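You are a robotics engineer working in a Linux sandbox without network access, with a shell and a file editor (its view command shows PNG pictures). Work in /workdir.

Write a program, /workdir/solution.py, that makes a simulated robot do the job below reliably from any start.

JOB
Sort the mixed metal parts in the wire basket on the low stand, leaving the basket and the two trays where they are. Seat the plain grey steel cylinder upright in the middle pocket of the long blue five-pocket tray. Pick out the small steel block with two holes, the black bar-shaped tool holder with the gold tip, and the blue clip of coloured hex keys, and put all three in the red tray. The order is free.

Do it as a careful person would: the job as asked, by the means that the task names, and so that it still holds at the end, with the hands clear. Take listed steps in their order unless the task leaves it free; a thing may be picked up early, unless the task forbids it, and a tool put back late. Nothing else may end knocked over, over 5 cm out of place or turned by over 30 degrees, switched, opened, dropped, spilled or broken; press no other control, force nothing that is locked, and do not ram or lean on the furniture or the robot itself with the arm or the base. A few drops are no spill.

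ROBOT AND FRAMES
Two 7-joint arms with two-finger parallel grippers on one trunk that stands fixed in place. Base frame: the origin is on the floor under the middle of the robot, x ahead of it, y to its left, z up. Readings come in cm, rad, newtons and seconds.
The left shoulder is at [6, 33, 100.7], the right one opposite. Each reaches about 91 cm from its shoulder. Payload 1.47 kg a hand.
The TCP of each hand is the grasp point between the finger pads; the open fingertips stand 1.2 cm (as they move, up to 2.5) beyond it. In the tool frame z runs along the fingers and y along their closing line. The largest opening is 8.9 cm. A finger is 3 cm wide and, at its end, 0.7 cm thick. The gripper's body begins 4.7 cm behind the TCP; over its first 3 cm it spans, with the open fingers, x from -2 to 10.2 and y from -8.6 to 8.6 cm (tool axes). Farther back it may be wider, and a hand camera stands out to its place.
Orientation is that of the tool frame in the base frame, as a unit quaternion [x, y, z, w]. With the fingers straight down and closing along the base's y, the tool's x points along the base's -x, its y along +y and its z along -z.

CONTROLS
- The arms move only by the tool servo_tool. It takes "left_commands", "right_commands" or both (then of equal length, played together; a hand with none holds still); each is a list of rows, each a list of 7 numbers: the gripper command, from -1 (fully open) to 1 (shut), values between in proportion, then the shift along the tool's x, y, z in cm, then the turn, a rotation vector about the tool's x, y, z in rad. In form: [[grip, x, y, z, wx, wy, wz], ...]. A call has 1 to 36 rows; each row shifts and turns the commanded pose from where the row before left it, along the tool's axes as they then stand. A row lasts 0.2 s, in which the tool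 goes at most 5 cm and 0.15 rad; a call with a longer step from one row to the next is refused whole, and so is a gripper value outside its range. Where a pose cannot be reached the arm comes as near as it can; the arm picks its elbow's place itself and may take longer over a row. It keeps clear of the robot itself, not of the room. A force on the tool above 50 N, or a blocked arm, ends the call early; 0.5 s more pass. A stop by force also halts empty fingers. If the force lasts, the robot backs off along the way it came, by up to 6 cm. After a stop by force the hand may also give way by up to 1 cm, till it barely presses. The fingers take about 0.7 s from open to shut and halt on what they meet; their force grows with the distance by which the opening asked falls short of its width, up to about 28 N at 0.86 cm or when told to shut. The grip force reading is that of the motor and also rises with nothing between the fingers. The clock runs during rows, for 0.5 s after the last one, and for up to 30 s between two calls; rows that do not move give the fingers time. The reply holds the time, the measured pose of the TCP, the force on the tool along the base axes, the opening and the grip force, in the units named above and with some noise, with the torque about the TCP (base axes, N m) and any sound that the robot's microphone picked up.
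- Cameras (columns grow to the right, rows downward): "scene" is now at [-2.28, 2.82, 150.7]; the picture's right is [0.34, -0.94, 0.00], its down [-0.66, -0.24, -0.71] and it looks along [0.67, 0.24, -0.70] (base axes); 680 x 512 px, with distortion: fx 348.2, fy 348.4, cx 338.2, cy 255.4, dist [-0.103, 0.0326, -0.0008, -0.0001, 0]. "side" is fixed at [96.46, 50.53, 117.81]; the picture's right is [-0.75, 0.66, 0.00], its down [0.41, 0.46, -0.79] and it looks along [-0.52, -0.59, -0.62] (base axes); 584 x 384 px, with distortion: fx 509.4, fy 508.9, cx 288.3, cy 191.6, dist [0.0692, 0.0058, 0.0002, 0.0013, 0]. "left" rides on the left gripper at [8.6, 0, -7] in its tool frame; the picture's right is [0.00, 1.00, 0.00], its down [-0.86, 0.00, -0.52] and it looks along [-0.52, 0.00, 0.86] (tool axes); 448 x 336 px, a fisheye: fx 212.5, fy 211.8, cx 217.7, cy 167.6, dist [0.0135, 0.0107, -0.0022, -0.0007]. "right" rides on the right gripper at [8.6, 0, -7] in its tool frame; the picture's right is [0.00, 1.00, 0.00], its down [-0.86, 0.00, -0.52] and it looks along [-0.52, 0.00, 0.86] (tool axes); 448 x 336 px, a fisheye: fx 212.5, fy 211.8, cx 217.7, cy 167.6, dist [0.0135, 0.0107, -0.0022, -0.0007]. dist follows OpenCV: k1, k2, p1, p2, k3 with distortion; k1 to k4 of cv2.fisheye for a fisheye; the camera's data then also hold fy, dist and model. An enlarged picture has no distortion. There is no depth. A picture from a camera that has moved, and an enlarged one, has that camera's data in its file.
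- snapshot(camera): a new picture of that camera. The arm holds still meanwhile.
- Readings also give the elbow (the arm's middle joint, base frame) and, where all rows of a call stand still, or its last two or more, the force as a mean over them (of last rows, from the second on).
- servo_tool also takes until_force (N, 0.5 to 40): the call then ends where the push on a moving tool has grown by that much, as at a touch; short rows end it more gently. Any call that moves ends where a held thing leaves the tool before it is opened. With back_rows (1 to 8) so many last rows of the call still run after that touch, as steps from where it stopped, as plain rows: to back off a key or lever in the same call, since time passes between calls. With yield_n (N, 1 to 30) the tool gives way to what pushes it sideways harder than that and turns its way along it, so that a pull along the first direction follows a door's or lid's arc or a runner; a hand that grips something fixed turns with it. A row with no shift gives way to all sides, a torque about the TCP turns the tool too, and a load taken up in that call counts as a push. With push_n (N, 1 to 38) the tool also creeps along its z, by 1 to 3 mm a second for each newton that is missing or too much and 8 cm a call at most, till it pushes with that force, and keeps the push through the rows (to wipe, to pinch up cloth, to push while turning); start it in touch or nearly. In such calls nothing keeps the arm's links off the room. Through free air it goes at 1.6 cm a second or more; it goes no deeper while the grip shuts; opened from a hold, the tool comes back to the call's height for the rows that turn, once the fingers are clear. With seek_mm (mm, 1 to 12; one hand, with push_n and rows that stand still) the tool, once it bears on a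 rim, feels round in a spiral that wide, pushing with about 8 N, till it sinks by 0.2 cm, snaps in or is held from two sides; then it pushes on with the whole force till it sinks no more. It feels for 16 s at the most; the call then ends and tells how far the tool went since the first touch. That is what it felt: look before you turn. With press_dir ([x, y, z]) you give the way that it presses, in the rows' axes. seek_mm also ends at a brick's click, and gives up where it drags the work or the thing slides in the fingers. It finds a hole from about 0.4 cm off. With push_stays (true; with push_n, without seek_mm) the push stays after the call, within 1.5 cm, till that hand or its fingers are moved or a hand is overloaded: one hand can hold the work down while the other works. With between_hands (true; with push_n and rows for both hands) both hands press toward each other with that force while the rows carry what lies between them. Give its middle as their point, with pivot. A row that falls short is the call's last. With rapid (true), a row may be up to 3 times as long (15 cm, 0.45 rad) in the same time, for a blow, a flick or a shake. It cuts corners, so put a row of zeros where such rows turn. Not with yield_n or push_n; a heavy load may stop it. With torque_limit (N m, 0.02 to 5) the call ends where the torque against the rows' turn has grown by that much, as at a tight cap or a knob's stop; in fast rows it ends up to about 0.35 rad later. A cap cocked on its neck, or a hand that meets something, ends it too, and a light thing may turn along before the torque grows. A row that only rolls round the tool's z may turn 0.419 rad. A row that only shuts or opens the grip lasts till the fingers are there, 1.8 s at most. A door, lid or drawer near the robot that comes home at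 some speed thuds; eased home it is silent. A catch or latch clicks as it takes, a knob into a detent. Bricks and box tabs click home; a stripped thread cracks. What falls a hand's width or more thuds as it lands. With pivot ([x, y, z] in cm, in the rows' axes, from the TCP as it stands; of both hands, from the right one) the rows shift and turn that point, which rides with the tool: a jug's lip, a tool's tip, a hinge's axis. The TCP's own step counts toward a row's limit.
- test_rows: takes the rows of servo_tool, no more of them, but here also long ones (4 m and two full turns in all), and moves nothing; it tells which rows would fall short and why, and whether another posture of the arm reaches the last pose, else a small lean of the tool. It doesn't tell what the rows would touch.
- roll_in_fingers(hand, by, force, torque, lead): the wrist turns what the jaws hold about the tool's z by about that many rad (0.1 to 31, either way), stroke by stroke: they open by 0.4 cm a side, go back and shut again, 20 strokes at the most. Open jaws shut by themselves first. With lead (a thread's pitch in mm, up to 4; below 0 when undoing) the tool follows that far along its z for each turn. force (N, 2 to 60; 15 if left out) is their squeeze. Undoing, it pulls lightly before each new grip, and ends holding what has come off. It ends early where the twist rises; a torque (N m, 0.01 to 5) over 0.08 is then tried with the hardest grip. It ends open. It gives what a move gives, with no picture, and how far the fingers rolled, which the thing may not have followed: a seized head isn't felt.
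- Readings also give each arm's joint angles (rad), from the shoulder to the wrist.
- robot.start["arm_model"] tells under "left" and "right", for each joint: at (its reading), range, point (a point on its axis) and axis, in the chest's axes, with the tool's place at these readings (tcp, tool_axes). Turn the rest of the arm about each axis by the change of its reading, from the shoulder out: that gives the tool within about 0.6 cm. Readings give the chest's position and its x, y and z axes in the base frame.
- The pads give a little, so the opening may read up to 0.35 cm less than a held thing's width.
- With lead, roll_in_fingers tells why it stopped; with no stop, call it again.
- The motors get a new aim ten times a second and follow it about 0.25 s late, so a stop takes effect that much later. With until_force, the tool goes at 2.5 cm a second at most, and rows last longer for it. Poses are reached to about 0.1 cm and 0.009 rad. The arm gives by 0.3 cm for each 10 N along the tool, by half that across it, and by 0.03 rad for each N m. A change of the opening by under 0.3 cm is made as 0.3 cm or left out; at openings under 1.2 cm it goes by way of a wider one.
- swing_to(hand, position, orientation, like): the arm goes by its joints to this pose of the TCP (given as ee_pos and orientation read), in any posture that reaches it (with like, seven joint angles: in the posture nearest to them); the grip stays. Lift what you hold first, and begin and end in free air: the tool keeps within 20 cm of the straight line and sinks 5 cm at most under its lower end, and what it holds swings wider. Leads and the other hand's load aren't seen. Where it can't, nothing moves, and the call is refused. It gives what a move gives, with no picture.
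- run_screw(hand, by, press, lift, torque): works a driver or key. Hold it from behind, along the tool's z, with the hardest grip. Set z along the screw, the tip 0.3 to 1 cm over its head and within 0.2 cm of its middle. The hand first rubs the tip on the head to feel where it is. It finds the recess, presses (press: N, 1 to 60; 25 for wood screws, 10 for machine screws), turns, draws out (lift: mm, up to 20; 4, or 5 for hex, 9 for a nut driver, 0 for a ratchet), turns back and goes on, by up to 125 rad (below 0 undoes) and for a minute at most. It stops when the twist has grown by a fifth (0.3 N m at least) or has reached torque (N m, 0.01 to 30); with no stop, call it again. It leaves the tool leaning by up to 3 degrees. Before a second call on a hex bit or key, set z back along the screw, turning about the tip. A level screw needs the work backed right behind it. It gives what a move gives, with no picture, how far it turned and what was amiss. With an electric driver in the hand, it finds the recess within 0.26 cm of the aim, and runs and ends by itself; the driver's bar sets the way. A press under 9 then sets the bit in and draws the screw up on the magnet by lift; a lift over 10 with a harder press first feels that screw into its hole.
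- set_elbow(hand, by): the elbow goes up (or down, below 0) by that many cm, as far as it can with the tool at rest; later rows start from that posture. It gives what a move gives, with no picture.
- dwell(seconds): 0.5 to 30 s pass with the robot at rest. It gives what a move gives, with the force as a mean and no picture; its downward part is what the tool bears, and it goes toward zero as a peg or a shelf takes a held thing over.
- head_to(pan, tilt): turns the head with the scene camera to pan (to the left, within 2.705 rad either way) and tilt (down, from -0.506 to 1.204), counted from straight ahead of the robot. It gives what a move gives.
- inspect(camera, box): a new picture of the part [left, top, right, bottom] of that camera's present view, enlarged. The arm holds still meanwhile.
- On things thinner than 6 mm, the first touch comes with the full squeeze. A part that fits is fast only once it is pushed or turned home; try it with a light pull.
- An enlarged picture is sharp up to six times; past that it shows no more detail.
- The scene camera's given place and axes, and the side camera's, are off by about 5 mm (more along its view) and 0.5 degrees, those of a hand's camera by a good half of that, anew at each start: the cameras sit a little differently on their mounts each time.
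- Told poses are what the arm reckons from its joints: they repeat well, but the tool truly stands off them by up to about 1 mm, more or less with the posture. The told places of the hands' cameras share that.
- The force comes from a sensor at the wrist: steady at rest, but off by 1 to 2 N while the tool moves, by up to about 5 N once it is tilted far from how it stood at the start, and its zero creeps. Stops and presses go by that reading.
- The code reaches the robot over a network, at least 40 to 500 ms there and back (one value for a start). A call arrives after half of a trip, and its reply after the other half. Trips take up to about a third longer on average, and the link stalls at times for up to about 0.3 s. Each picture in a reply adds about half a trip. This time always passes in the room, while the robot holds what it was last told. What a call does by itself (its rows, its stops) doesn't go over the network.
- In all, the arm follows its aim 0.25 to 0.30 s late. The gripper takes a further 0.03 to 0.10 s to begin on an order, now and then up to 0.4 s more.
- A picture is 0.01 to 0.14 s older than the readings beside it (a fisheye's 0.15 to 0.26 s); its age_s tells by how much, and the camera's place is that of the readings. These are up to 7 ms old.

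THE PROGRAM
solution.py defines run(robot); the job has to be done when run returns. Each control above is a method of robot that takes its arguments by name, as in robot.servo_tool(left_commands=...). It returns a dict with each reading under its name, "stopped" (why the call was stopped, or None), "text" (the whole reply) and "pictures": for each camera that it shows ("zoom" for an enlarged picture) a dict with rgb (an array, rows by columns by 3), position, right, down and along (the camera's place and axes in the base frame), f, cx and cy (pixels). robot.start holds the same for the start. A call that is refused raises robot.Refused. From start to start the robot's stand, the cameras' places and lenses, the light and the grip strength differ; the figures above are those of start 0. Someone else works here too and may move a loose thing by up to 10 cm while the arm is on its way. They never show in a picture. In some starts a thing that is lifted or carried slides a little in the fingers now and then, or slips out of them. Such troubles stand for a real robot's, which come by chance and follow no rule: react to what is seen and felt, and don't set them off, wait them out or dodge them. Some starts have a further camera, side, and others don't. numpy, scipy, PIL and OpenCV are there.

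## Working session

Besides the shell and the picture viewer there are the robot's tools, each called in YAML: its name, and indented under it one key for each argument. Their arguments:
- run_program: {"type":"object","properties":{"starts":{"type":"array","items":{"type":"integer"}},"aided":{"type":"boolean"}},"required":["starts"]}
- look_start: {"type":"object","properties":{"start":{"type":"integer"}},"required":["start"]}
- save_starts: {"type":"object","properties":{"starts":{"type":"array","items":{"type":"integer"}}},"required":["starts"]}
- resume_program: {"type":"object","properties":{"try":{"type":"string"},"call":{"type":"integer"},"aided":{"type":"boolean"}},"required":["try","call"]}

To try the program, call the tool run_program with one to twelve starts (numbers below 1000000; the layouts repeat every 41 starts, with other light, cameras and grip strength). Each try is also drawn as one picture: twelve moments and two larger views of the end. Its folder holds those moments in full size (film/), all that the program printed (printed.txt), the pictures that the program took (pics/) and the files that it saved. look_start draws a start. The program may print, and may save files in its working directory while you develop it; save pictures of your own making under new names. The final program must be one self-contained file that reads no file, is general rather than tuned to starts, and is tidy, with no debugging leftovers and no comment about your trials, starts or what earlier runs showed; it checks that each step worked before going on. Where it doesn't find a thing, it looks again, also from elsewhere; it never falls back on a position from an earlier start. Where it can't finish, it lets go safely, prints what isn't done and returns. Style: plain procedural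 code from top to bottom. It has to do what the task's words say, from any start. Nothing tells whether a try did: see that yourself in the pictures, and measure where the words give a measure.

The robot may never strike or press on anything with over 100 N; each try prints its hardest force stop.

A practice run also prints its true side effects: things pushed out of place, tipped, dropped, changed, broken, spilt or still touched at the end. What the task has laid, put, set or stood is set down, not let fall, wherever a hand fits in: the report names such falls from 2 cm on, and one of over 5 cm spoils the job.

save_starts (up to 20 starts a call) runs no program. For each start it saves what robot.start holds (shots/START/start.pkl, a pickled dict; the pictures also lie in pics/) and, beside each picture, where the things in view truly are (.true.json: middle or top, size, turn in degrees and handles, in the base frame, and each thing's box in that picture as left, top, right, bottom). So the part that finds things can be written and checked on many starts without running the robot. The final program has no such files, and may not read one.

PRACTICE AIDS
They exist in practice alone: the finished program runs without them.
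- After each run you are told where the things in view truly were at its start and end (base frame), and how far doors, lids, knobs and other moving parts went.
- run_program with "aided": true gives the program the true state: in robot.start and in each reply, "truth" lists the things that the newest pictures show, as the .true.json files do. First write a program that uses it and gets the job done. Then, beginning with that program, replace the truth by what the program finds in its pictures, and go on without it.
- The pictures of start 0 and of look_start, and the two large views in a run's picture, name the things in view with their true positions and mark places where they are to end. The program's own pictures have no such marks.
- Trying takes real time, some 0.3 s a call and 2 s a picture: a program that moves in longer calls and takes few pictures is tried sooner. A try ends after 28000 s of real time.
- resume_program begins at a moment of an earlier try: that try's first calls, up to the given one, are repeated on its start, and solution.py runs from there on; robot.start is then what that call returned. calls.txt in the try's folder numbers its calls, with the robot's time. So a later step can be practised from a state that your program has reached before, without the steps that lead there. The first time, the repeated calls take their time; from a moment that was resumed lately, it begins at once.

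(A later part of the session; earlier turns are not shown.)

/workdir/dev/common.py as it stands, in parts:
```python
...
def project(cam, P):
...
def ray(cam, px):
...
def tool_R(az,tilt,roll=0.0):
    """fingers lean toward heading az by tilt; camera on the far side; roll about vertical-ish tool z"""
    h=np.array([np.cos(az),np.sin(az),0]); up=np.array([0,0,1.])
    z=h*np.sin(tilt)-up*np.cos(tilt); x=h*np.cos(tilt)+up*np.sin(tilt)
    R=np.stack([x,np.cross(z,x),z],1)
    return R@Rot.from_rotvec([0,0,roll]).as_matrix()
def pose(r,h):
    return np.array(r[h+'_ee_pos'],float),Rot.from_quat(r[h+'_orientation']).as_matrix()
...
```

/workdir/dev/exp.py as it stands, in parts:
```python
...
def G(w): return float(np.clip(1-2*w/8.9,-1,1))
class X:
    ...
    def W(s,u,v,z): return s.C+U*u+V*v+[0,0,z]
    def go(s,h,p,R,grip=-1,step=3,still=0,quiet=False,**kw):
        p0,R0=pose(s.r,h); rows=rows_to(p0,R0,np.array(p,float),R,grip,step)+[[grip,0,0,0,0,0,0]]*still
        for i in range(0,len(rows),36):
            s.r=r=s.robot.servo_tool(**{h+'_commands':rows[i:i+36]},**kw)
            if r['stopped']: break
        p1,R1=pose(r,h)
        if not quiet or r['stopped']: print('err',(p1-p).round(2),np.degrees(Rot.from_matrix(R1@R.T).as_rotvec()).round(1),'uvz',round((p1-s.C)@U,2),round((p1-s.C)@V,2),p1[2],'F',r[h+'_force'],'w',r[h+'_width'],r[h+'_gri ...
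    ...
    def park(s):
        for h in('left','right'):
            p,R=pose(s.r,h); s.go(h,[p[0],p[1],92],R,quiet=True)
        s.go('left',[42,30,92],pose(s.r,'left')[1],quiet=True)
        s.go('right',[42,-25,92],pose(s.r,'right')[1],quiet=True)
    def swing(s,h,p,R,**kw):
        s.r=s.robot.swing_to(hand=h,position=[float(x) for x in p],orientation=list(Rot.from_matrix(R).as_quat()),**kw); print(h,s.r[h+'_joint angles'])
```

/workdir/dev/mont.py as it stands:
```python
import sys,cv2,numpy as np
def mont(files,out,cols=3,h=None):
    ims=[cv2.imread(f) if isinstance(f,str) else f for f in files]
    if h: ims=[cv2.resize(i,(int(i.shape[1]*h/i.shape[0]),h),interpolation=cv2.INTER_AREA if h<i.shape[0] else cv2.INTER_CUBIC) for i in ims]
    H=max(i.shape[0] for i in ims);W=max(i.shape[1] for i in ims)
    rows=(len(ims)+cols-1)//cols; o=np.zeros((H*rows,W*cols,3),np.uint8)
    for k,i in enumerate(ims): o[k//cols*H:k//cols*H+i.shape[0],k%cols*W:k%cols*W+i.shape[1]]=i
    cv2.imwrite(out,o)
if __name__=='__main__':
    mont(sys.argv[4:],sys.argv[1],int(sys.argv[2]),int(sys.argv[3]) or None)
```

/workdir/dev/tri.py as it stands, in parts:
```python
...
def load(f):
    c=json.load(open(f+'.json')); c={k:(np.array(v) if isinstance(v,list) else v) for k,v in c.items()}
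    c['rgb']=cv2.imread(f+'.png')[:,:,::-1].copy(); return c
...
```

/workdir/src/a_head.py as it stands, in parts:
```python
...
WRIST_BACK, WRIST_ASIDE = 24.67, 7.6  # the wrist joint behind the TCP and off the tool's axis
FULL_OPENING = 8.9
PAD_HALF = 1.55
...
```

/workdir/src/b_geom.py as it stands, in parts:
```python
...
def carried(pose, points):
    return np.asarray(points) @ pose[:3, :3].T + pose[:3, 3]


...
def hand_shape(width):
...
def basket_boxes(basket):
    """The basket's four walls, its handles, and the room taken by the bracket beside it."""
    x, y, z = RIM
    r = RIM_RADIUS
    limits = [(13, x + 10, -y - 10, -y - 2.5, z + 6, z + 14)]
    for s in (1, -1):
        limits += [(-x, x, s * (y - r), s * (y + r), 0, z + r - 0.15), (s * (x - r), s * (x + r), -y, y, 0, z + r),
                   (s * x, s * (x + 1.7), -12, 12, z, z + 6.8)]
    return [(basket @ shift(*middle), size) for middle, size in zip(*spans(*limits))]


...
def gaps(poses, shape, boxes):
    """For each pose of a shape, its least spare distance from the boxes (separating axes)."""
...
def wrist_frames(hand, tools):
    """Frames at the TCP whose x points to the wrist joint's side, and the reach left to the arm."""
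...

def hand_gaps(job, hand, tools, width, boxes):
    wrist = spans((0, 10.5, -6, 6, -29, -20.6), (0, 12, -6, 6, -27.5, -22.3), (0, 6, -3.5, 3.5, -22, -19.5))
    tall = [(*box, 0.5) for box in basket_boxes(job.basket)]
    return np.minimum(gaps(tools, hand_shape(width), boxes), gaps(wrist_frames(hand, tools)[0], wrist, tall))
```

View /workdir/tmp/m.png

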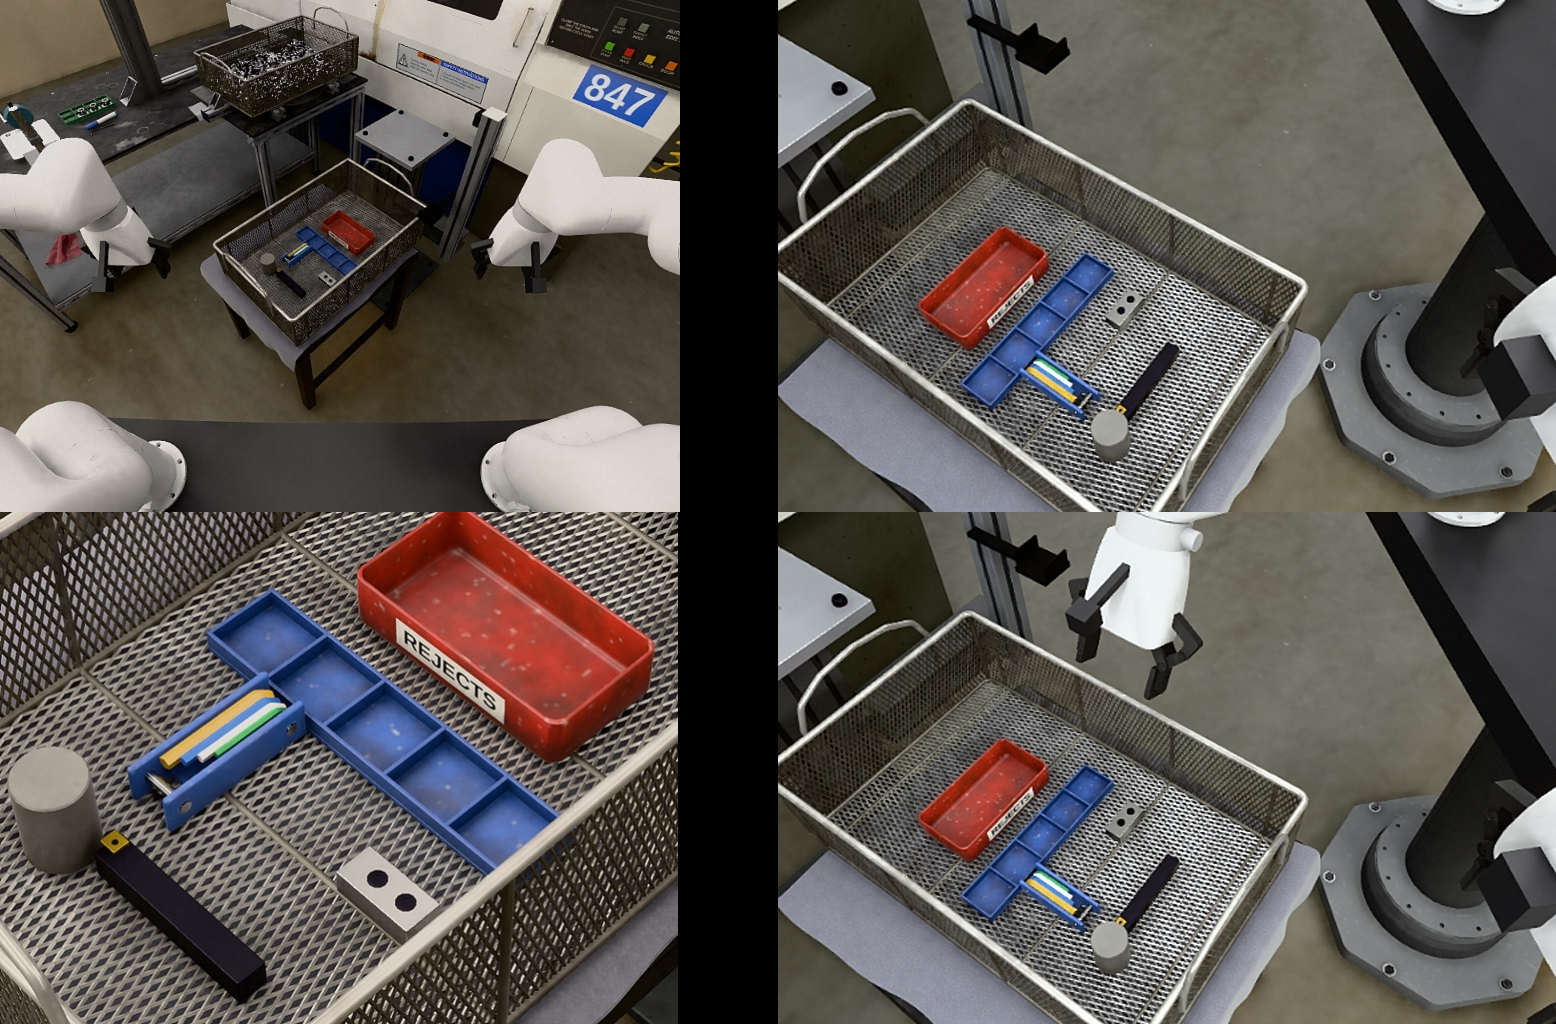

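```bash
cd /workdir; cat > dev/e6.py <<'E'
def run(robot):
    x=X(robot); x.park(); robot.head_to(pan=-0.1,tilt=0.9); log=[]
    az=np.radians(45)
    def zoom(cam,P,half):
        s=robot.snapshot(camera=cam); c=s['pictures'][cam]; p=project(c,P); H,W=c['rgb'].shape[:2]
        hx=half*(W/H if cam in('scene','side') else 1)
        l=int(np.clip(p[0]-hx,0,W-2*hx)); t=int(np.clip(p[1]-half,0,H-2*half))
        z=robot.inspect(camera=cam,box=[l,t,int(l+2*hx),int(t+2*half)]); log.append((cam,z['pictures']['zoom'],dict(x.r,pictures=None)))
    B=x.W(-18,-23.6,78)
    x.swing('right',x.W(-8,-14,92),tool_R(az,0.1)); zoom('right',B,70)
    x.go('right',x.W(-18,-14,92),tool_R(az,0.1)); zoom('right',B,70)
    x.go('right',x.W(-8,-8,84),tool_R(az-0.7,0.0)); zoom('right',B,70)
    for a,t,v in((45,30,-3.3),(35,30,-3.3),(45,30,-6)):
        R=tool_R(np.radians(a),np.radians(t))
        x.go('right',x.W(-8,-5,72),R,G(2.5))
        x.go('right',x.W(-10.2,v,64),R,G(2.5),until_force=3)
        x.go('right',x.W(-10.2,v,57.5),R,G(2.5),until_force=3)
        print(x.r['right_joint angles'],x.r['right_elbow'])
        zoom('side',x.W(-10,-20,77),70); zoom('scene',x.W(-10,-20,77),60)
        x.go('right',x.W(-10.2,v,64),R,G(2.5))
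    x.go('right',x.W(-5,-8,80),R,G(2.5))
    print('small moves')
    for d in (0.05,0.05,0.05,-0.1,-0.1,0.2,-0.2,0.2,-0.2,0.5,-0.5,0.5,-0.5):
        p0,R0=pose(x.r,'right'); x.r=robot.servo_tool(right_commands=[[G(2.5),0,d,0,0,0,0]]); p1,_=pose(x.r,'right'); print(d,(R0.T@(p1-p0)).round(3))
    pickle.dump((x.C,log),open('log.pkl','wb'))
E
cat dev/common.py dev/exp.py dev/e6.py > solution.py
```

```text
(no output)
```

run_program:
  starts: [2]
  aided: true

```text
start 2: the program ran to its end; ended at 66 s after 52 calls; force stops 0; side effects: none; picture: runs/009_start2/film.png
truly, at the start (base frame, cm): steel blank middle [67.7, 20.7, 56.8], turned 135.0 degrees; blue tray third pocket top [75.0, 2.7, 54.2], turned -135.0 degrees; spare chuck jaw middle [63.4, 2.3, 54.7], turned 135.0 degrees; reject tray middle [82.0, -4.2, 55.8], turned -135.0 degrees; turning tool holder middle [62.1, 13.7, 55.0], turned 135.0 degrees; hex key set middle [73.3, 12.3, 55.2], turned 135.0 degrees; bright parts basket middle [74.0, 3.1, 64.1], turned 135.0 degrees; pocket tray middle [75.0, 2.7, 54.6], turned -135.0 degrees; stand mat middle [71.8, 9.9, 52.7], its own corners [[109.8, 5.3, 53.1], [69.7, 44.7, 48.4], [36.8, 11.5, 47.6], [76.1, -27.8, 53.1]], 96% lying open
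truly, at the end (base frame, cm): steel blank middle [67.7, 20.7, 56.8], turned 135.0 degrees; blue tray third pocket top [75.0, 2.7, 54.2], turned -135.0 degrees; spare chuck jaw middle [63.4, 2.4, 54.7], turned 135.0 degrees; reject tray middle [81.8, -4.4, 55.8], turned -135.0 degrees; turning tool holder middle [62.1, 13.7, 55.0], turned 135.0 degrees; hex key set middle [73.3, 12.3, 55.2], turned 135.0 degrees; bright parts basket middle [74.0, 3.1, 64.1], turned 135.0 degrees; pocket tray middle [75.0, 2.7, 54.6], turned -135.0 degrees; stand mat middle [71.8, 9.9, 52.7], its own corners [[109.8, 5.3, 53.1], [69.7, 44.7, 48.4], [36.8, 11.5, 47.6], [76.1, -27.8, 53.1]], 96% lying open
right [0.632, 0.735, -0.525, 1.234, 0.429, 1.183, -0.7]
err [-0.01  0.05  0.15] [ 0.1  0.3 -0.1] uvz -17.96 -13.97 92.15 F [-0.1, -0.2, 0.4] w 8.87 0.1 
err [ 0.11 -1.1   0.47] [ 0.  -0.6  3.4] uvz -8.85 -8.7 84.47 F [-0.3, 0.1, 0.3] w 8.87 0.2 
err [-0.07 -0.05 -0.02] [ 0.2  0.2 -0.1] uvz -7.98 -5.08 71.98 F [0.3, -0.3, 0.1] w 2.44 0.1 
err [ 0.08 -0.    0.06] [ 0.1 -0.2 -0.1] uvz -10.26 -3.25 64.06 F [0.0, 0.0, 0.4] w 2.44 0.1 
err [ 0.   -0.02 -0.02] [-0.4 -0.1 -0.1] uvz -10.22 -3.32 57.48 F [0.2, -0.1, 0.8] w 2.44 0.1 
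[0.337, 1.733, -0.061, 0.482, 0.56, 0.504, -0.86] [32.62, -24.01, 90.79]
err [-0.04 -0.03 -0.03] [ 0.2  0.2 -0.1] uvz -10.2 -3.35 63.97 F [-0.1, -0.1, 0.4] w 2.44 0.1 
err [-0.04 -0.08 -0.17] [0.1 0.  0.2] uvz -8.03 -5.08 71.83 F [0.4, -1.2, -0.1] w 2.44 0.2 
err [0.1  0.01 0.24] [ 0.  -0.2  0.2] uvz -10.27 -3.22 64.24 F [0.2, 0.1, 0.5] w 2.44 0.0 
err [-0.01  0.05  0.  ] [-0.  -0.  -0.2] uvz -10.16 -3.27 57.5 F [0.2, 0.1, 0.5] w 2.44 0.0 
[0.401, 1.667, -0.15, 0.632, 0.632, 0.384, -0.688] [32.69, -22.5, 92.69]
err [0.01 0.07 0.01] [ 0.1 -0.1 -0.2] uvz -10.16 -3.25 64.01 F [0.2, 0.0, 0.4] w 2.44 0.0 
err [-0.   -0.05 -0.07] [ 0.1 -0.1  0.3] uvz -8.03 -5.03 71.93 F [0.0, 0.1, 0.3] w 2.44 0.1 
err [-0.05 -0.08  0.07] [-0.1 -0.  -0.1] uvz -10.22 -6.1 64.07 F [-0.1, 0.0, 0.4] w 2.44 0.0 
err [-0.01 -0.    0.08] [-0.2  0.2  0. ] uvz -10.2 -6.01 57.58 F [0.8, 0.6, 2.1] w 2.44 0.0 
[0.312, 1.508, 0.019, 0.895, 0.672, 0.34, -1.07] [34.1, -23.8, 97.29]
err [ 0.02 -0.   -0.09] [-0.2  0.2  0. ] uvz -10.22 -5.99 63.91 F [0.0, -0.2, 0.8] w 2.44 0.1 
err [-0.09 -0.09 -0.15] [ 0.2  0.2 -0. ] uvz -5.0 -8.12 79.85 F [0.2, -0.3, 1.0] w 2.44 0.1 
small moves
0.05 [ 0.116 -0.008 -0.13 ]
0.05 [-0.037  0.127  0.035]
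0.05 [ 0.022 -0.014 -0.01 ]
-0.1 [-0.005  0.     0.009]
-0.1 [ 0.04  -0.163  0.001]
0.2 [-0.011  0.177  0.004]
-0.2 [ 0.001 -0.163  0.013]
0.2 [ 0.003  0.141 -0.034]
-0.2 [-0.01  -0.155  0.018]
0.5 [ 0.009  0.516 -0.032]
-0.5 [-0.013 -0.53   0.064]
0.5 [ 0.023  0.509 -0.07 ]
-0.5 [-0.026 -0.523  0.045]
```

```bash
cd /workdir; ls runs/009_start2/pics | grep zoom.png | tr '\n' ' '; python3 dev/mont.py tmp/m.png 3 448 $(ls runs/009_start2/pics/*zoom.png)
```

```text
009_zoom.png 013_zoom.png 017_zoom.png 023_zoom.png 025_zoom.png 032_zoom.png 034_zoom.png 041_zoom.png 043_zoom.png 
```

View /workdir/tmp/m.png

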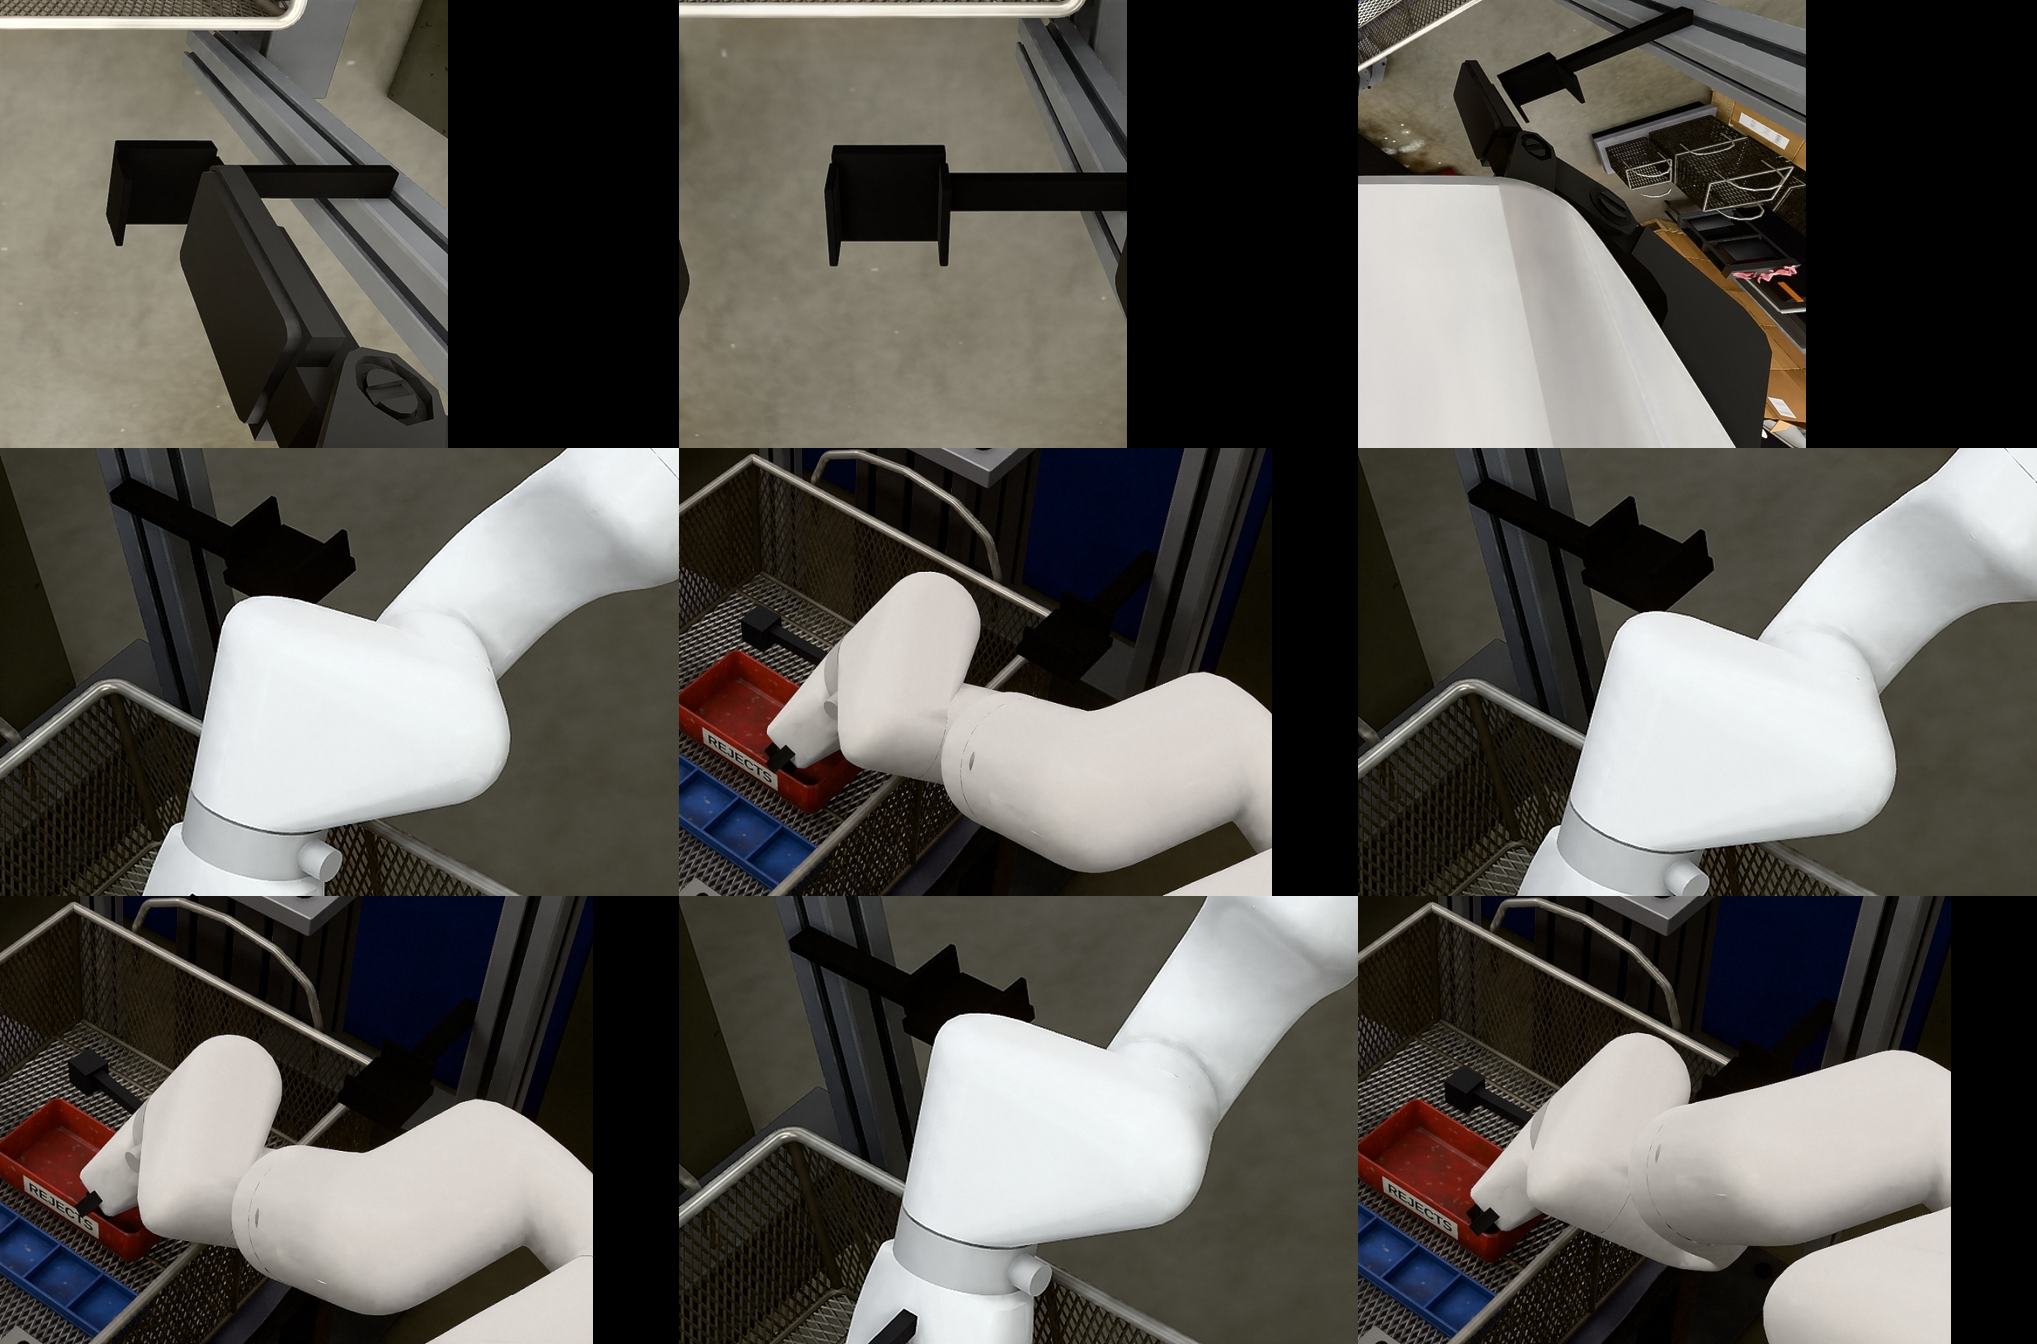

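```bash
cd /workdir; cat dev/tri.py; cat > tmp/b.py <<'E'
exec(open('dev/common.py').read()); exec(open('dev/exp.py').read())
C,log=pickle.load(open('runs/009_start2/log.pkl','rb'))
def tri(*obs):
    A=np.zeros((3,3));b=np.zeros(3)
    for i,p in obs:
        c=log[i][1]; d=ray(c,np.array(p,float)); M=np.eye(3)-np.outer(d,d); A+=M; b+=M@c['position']
    P=np.linalg.solve(A,b); return np.array([(P-C)@U,(P-C)@V,P[2]-53.8]).round(1),[np.round(project(log[i][1],P)-p,0) for i,p in obs]
print('far left',tri((0,(115,141)),(1,(154,146))))
print('far right',tri((0,(216,141)),(1,(266,146))))
print('left wing tip',tri((0,(115,245)),(1,(151,265))))
print('left wing far top',tri((0,(106,203)),(1,(146,187))))
print('floor near left',tri((0,(126,224)),(1,(163,241))))
for i,(n,c,r) in enumerate(log): print(i,n,c['rgb'].shape,c['position'],r['right_ee_pos'],r['right_elbow'])
import json
s=pickle.load(open('shots/2/start.pkl','rb')); print(json.dumps(s['arm_model']['right'],default=lambda a:np.round(a,3).tolist()))
E
python3 tmp/b.py
```

```text
import sys,json; sys.path.insert(0,'dev')
from common import *; from mont import mont
def load(f):
    c=json.load(open(f+'.json')); c={k:(np.array(v) if isinstance(v,list) else v) for k,v in c.items()}
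    c['rgb']=cv2.imread(f+'.png')[:,:,::-1].copy(); return c
def tri(obs):
    A=np.zeros((3,3));b=np.zeros(3)
    for c,px in obs:
        d=ray(c,np.array(px,float)); M=np.eye(3)-np.outer(d,d); A+=M;b+=M@c['position']
    X=np.linalg.solve(A,b)
    return X,[np.round(project(c,X)-px,1) for c,px in obs]
if __name__=='__main__':
    P='runs/004_start2/pics/'
    a=load(P+'008_zoom'); s=load(P+'014_side'); h=load(P+'013_right')
    U=np.array([-1,1,0])/2**.5;V=np.array([1,1,0])/2**.5;C=np.array([74.03,3.07,0])
    def show(n,obs):
        X,e=tri(obs); print(n,X.round(1),'uv',((X-C)@U).round(1),((X-C)@V).round(1),e)
    show('rim -u,-v',[(a,(612,165)),(s,(142,78)),(h,(419,211))])
    show('rim +u,-v',[(a,(246,469)),(s,(396,213)),(h,(49,217))])
    show('rim -u,+v',[(a,(394,35)),(h,(381,-1))])
    show('bracket',[(a,(615,185)),(s,(198,42))])
    show('bracket2',[(a,(668,140)),(s,(148,14))])
    ims=[]
    for c in (a,s,h):
        im=c['rgb'][:,:,::-1].copy(); k=2 if c is not a else 1.3
        im=cv2.resize(im,None,fx=k,fy=k,interpolation=cv2.INTER_CUBIC)
        for (A,B,Z,col) in ((25.6,17.6,67.8,(0,255,0)),(25.2,17.2,53.8,(0,0,255))):
            pts=np.array([C+U*A*i+V*B*j+[0,0,Z] for i,j in((1,1),(1,-1),(-1,-1),(-1,1),(1,1))])
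            pts=np.concatenate([np.linspace(pts[i],pts[i+1],30) for i in range(4)])
            for q in (project(c,pts)+.5)*k-.5: cv2.circle(im,(int(q[0]),int(q[1])),1,col,-1)
        ims.append(im)
    mont(ims,'tmp/a.png',2)
far left (array([-14.6, -21.4,  22.7]), [array([0., 0.]), array([-0., -0.])])
far right (array([-19.8, -21.1,  23.1]), [array([0., 0.]), array([-0., -0.])])
left wing tip (array([-14.5, -26.2,  25.4]), [array([0., 0.]), array([-0., -0.])])
left wing far top (array([-14.1, -23.6,  24. ]), [array([  1., -13.]), array([-2., 15.])])
floor near left (array([-15.1, -25.1,  25. ]), [array([0., 0.]), array([-0., -0.])])
0 right (448, 448, 3) [75.28 -6.9  99.88] [69.79, -12.49, 92.0] [26.09, -21.5, 119.41]
1 right (448, 448, 3) [ 82.45 -13.94  99.96] [76.85, -19.51, 92.15] [33.31, -26.7, 110.7]
2 right (448, 448, 3) [82.61 -8.14 91.56] [74.14, -9.34, 84.47] [33.82, -22.99, 104.5]
3 side (385, 584, 3) [ 66.52  50.58 138.06] [78.91, -6.5, 57.48] [32.62, -24.01, 90.79]
4 scene (513, 680, 3) [ -2.47  -0.77 149.72] [78.91, -6.5, 57.48] [32.62, -24.01, 90.79]
5 side (385, 584, 3) [ 66.52  50.58 138.06] [78.9, -6.43, 57.5] [32.69, -22.5, 92.69]
6 scene (513, 680, 3) [ -2.47  -0.77 149.72] [78.9, -6.43, 57.5] [32.69, -22.5, 92.69]
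7 side (385, 584, 3) [ 66.52  50.58 138.06] [76.99, -8.39, 57.58] [34.1, -23.8, 97.29]
8 scene (513, 680, 3) [ -2.48  -0.77 149.72] [76.99, -8.39, 57.58] [34.1, -23.8, 97.29]
{"at": [-0.35814, 0.66968, 0.79796, 1.79298, -0.58608, 0.93288, -2.44573], "range": [[-3.05433, 3.05433], [-2.02458, 2.05949], [-3.05433, 3.05433], [-0.05236, 3.15905], [-3.05433, 3.05433], [-1.65806, 3.10669], [-3.05433, 3.05433]], "point": [[6.0, -33.0, 0.0], [6.0, -33.0, 0.0], [23.03, -39.37, 22.97], [27.04, -36.86, 20.7], [53.86, -20.06, 5.48], [53.86, -20.06, 5.48], [59.7, -15.18, -4.22]], "axis": [[0.0, 0.0, 1.0], [0.3505, 0.9366, 0.0], [0.5814, -0.2175, 0.784], [-0.281, 0.8506, 0.4444], [0.6167, 0.5148, -0.5956], [-0.6408, 0.7677, 0.0001], [-0.0001, 0.0001, -1.0]], "slides": [false, false, false, false, false, false, false], "tcp": [59.7, -15.18, -19.2], "tool_axes": [[-1.0, 0.0003, 0.0001], [0.0003, 1.0, 0.0001], [-0.0001, 0.0001, -1.0]]}
```

```bash
cd /workdir; cat > tmp/b.py <<'E'
exec(open('dev/common.py').read()); exec(open('dev/exp.py').read())
import sys; sys.path.insert(0,'dev'); from mont import mont
C,log=pickle.load(open('runs/009_start2/log.pkl','rb'))
M=pickle.load(open('shots/2/start.pkl','rb'))['arm_model']['right']
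def fk(q):
    pts=np.array(M['point'],float); ax=np.array(M['axis'],float); tcp=np.array(M['tcp'],float); TA=np.array(M['tool_axes'],float)
    for i in range(7):
        R=Rot.from_rotvec(ax[i]*(q[i]-M['at'][i])).as_matrix(); o=pts[i].copy()
        pts[i+1:]=(pts[i+1:]-o)@R.T+o; ax[i+1:]=ax[i+1:]@R.T; tcp=R@(tcp-o)+o; TA=TA@R.T
    return pts+[0,0,100.7],ax,tcp+[0,0,100.7],TA
ims=[]
for n,c,r in log[3:]:
    pts,ax,tcp,TA=fk(r['right_joint angles']); p,R=pose(r,'right'); z=R[:,2]
    W=pts[5]; x=W-(p-24.67*z); x/=np.linalg.norm(x); y=np.cross(z,x); f=ax[4]
    if n=='side': print('W uv',((W-C)@U).round(1),((W-C)@V).round(1),(W[2]-53.8).round(1),'y.u',(y@U).round(2),'j6axis.y',(ax[5]@y).round(2),'fore',f.round(2))
    im=c['rgb'][:,:,::-1].copy()
    S=[(p-20*z,3.8),(p-27*z,3.8),(W+1.0*y,3.9),(W-1.0*y,3.9),(W+5*y,3.7),(W-5*y,3.7),(W-f*13,4.0)]
    cols=[(0,0,255),(0,0,255),(0,255,0),(0,160,0),(255,0,0),(255,0,255),(0,255,255)]
    for (P,rad),col in zip(S,cols):
        q=project(c,P); rr=rad*c['f']/((P-c['position'])@c['along']); cv2.circle(im,(int(q[0]),int(q[1])),int(rr),col,1,cv2.LINE_AA)
    for u in(-14.1,-20.2):
      for v in(-21.2,-26.3):
        for zz in (22,25.6):
            q=project(c,C+U*u+V*v+[0,0,53.8+zz]); cv2.circle(im,(int(q[0]),int(q[1])),2,(0,255,255),-1)
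    ims.append(im)
mont(ims,'tmp/m.png',3)
E
python3 tmp/b.py
```

```text
W uv -4.2 -19.8 22.6 y.u 0.65 j6axis.y 1.0 fore [ 0.76  0.24 -0.6 ]
W uv -2.3 -19.6 22.1 y.u 0.67 j6axis.y 1.0 fore [ 0.72  0.21 -0.66]
W uv -3.6 -21.4 23.4 y.u 0.48 j6axis.y 1.0 fore [ 0.64  0.22 -0.74]
```

View /workdir/tmp/m.png

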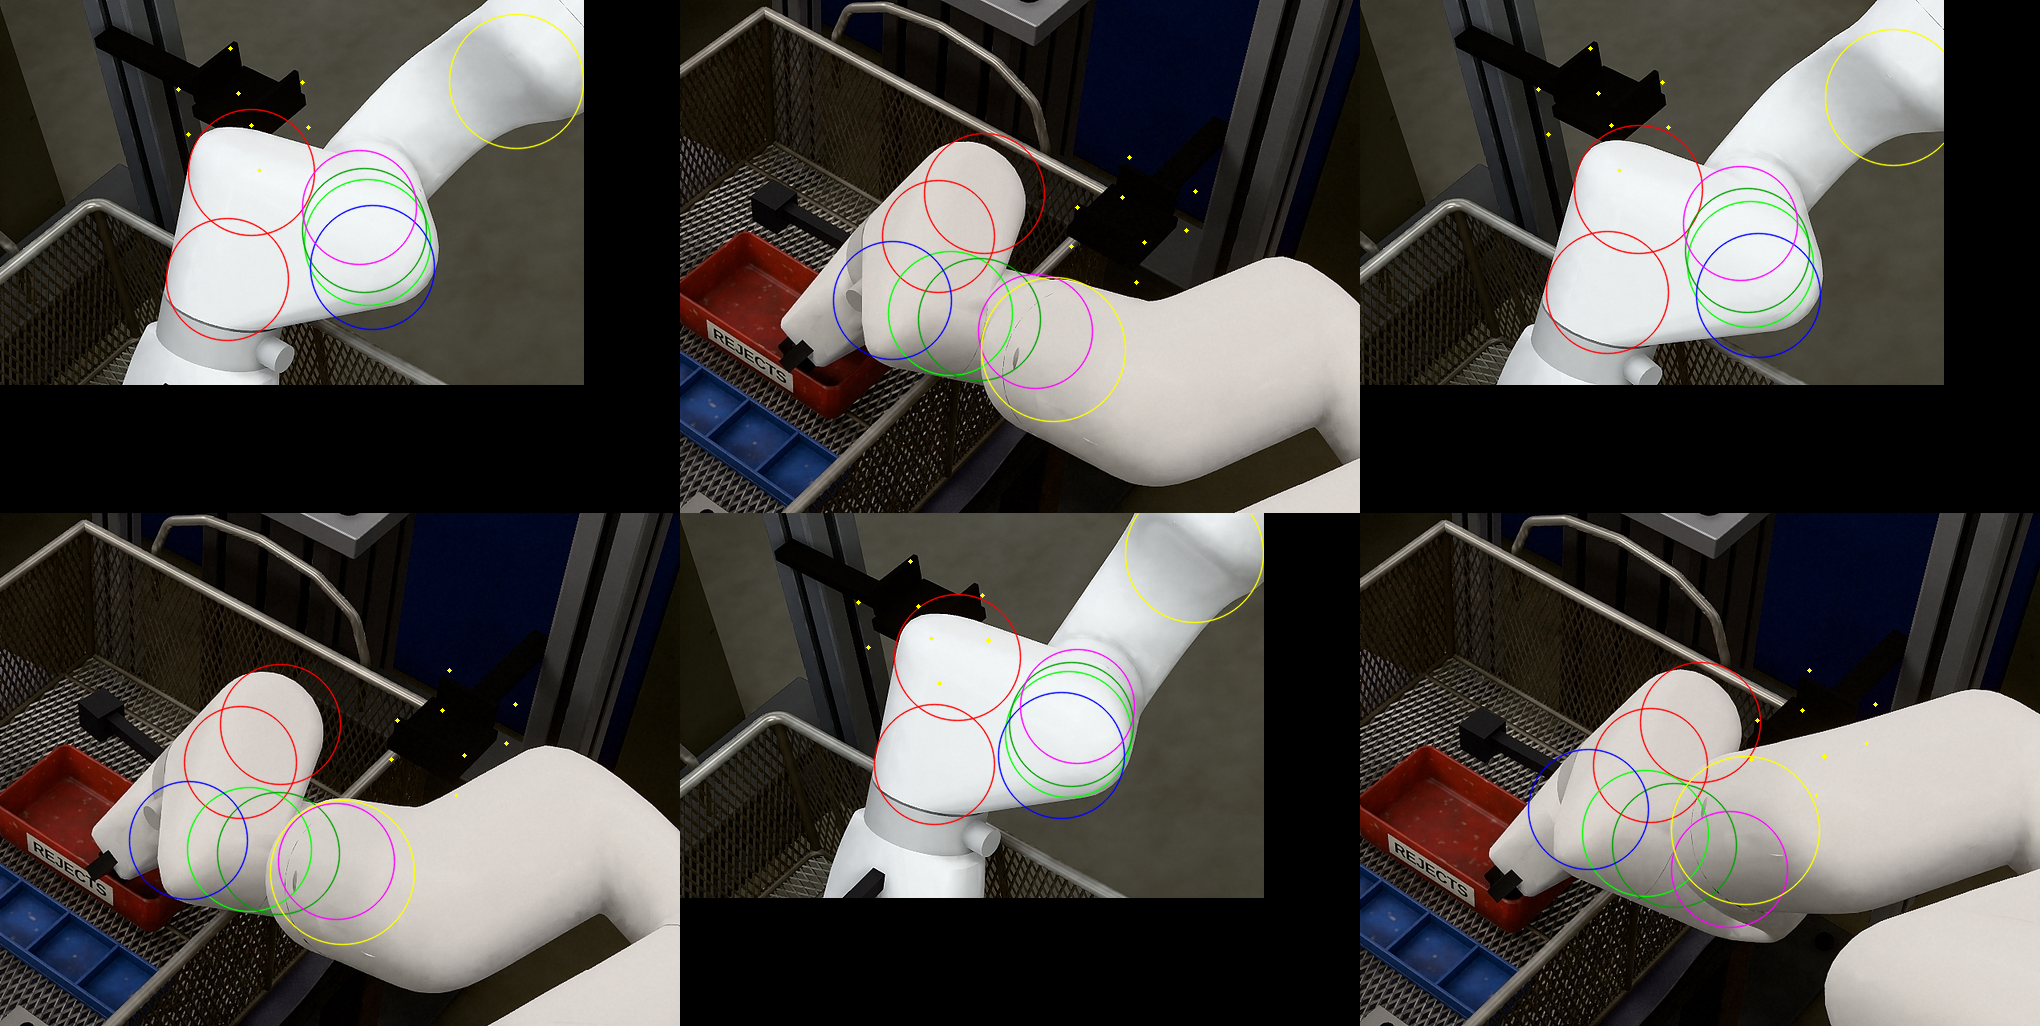

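```bash
cd /workdir
python3 - <<'E'
import re
s=open('src/b_geom.py').read()
s=s.replace("limits = [(13, x + 10, -y - 10, -y - 2.5, z + 6, z + 14)]","limits = [(14, x + 10, -y - 9, -y - 3.6, z + 6.5, z + 12)]")
old=s[s.index("def hand_gaps"):]
new='''def hand_gaps(job, hand, tools, width, boxes):
    """The spare room of the hand among the boxes, and of the round wrist by the basket's rim."""
    least = gaps(tools, hand_shape(width), boxes)
    frames = wrist_frames(hand, tools)[0]
    balls = WRIST_BALLS @ frames[:, :3, :3].transpose(0, 2, 1) + frames[:, None, :3, 3]
    for pose, half in basket_boxes(job.basket):
        outside = np.maximum(np.abs(carried(np.linalg.inv(pose), balls)) - half, 0)
        least = np.minimum(least, np.linalg.norm(outside, axis=2).min(1) - WRIST_RADIUS - 0.7)
    return least
'''
s=s.replace(old,new); open('src/b_geom.py','w').write(s)
s=open('src/a_head.py').read()
s=s.replace("FULL_OPENING","WRIST_BALLS = np.array([[0, 0, -20.5], [0, 0, -26.3], [7.6, 3, -24.7], [7.6, -1, -24.7], [7.6, -5, -24.7]])\nWRIST_RADIUS = 3.9\nFULL_OPENING",1)
open('src/a_head.py','w').write(s)
E
python3 dev/offline.py CA
```

```text
C
  keys left relay cost 0.40/0.20 open 5.2 pick (7.4,6.0,3.5) az-45 tilt8 reach 1.8 held [0.1 0.  2.1] place (7.0,4.1,3.5) az45 tilt8 reach 1.0 tray [ 4.  17.8  1.1] 0.0
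     time 1.8
  keys right final cost 1.21/0.91 open 5.2 pick (7.0,-0.3,3.7) az45 tilt32 reach 3.2 held [ 2.9 -0.   4.5] place (-10.2,-3.6,4.0) az45 tilt32 reach 0.5 tray [0.7 0.6 1.4] 0.0
     time 1.1
  block left relay cost 0.76/0.42 open 4.2 pick (7.0,-7.9,3.3) az45 tilt0 reach 4.1 held [-0.1  0.   2.4] place (7.0,-2.9,3.3) az45 tilt-0 reach 2.5 tray [-3.5 17.8  0.6] 0.0
     time 1.6
  block right final cost 10.28/1.01 open 4.2 pick (7.0,-3.4,3.3) az45 tilt32 reach 5.6 held [-0.9 -0.   2.2] place (-10.2,-4.8,6.4) az45 tilt32 reach 2.4 tray [-4.9   0.55  3.7 ] 0.0
     time 0.8
  holder right final cost 9.42/0.88 open 3.6 pick (16.0,-2.1,3.3) az45 tilt32 reach 5.9 held [-0.3 -0.   2.5] place (-9.4,-2.3,6.4) az45 tilt32 reach 0.7 tray [-1.7  1.4  3.8] 0.0
     time 2.9
  cylinder left final cost 0.56/0.50 open 6.1 pick (17.0,8.0,5.2) az45 tilt27 reach 10.5 held [-1. -0.  2.] place (-0.9,0.4,5.6) az10 tilt27 reach 1.5 tray [-0.09  9.87  3.1 ] 0.0
     time 4.7
A
  keys left relay cost 0.28/0.13 open 5.2 pick (6.9,6.0,3.3) az-45 tilt0 reach 5.3 held [-0.1  0.   1.9] place (7.0,5.8,3.3) az-135 tilt-0 reach 5.4 tray [ 5.5 17.8  1.1] 0.0
     time 3.6
  keys right final cost -0.68/0.37 open 5.2 pick (7.0,5.1,3.7) az45 tilt27 reach 2.9 held [-0.3  0.   2.4] place (-10.5,2.1,4.0) az45 tilt27 reach 1.1 tray [2.45 0.3  1.4 ] 0.0
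     time 1.4
  block right final cost 0.51/0.65 open 4.2 pick (7.0,-9.4,3.3) az45 tilt0 reach 8.8 held [1.4 0.  2.4] place (-11.9,-5.8,3.6) az45 tilt-0 reach 0.1 tray [-4.9 -1.1  0.9] 0.0
     time 1.2
  holder right final cost 2.17/1.43 open 3.6 pick (16.0,-5.1,3.6) az45 tilt8 reach 8.4 held [3.7 0.  3.1] place (-11.3,-5.0,5.1) az45 tilt1 reach 0.3 tray [-1.7  -0.5   1.72] 0.0
     time 3.1
  cylinder left final cost 0.34/0.33 open 6.1 pick (17.0,8.0,4.8) az-45 tilt0 reach 13.2 held [0.  0.  1.8] place (-0.9,0.4,5.2) az-40 tilt-0 reach 1.0 tray [-0.09  9.87  3.1 ] 0.0
     time 2.7<string>:361: RuntimeWarning: invalid value encountered in multiply
```

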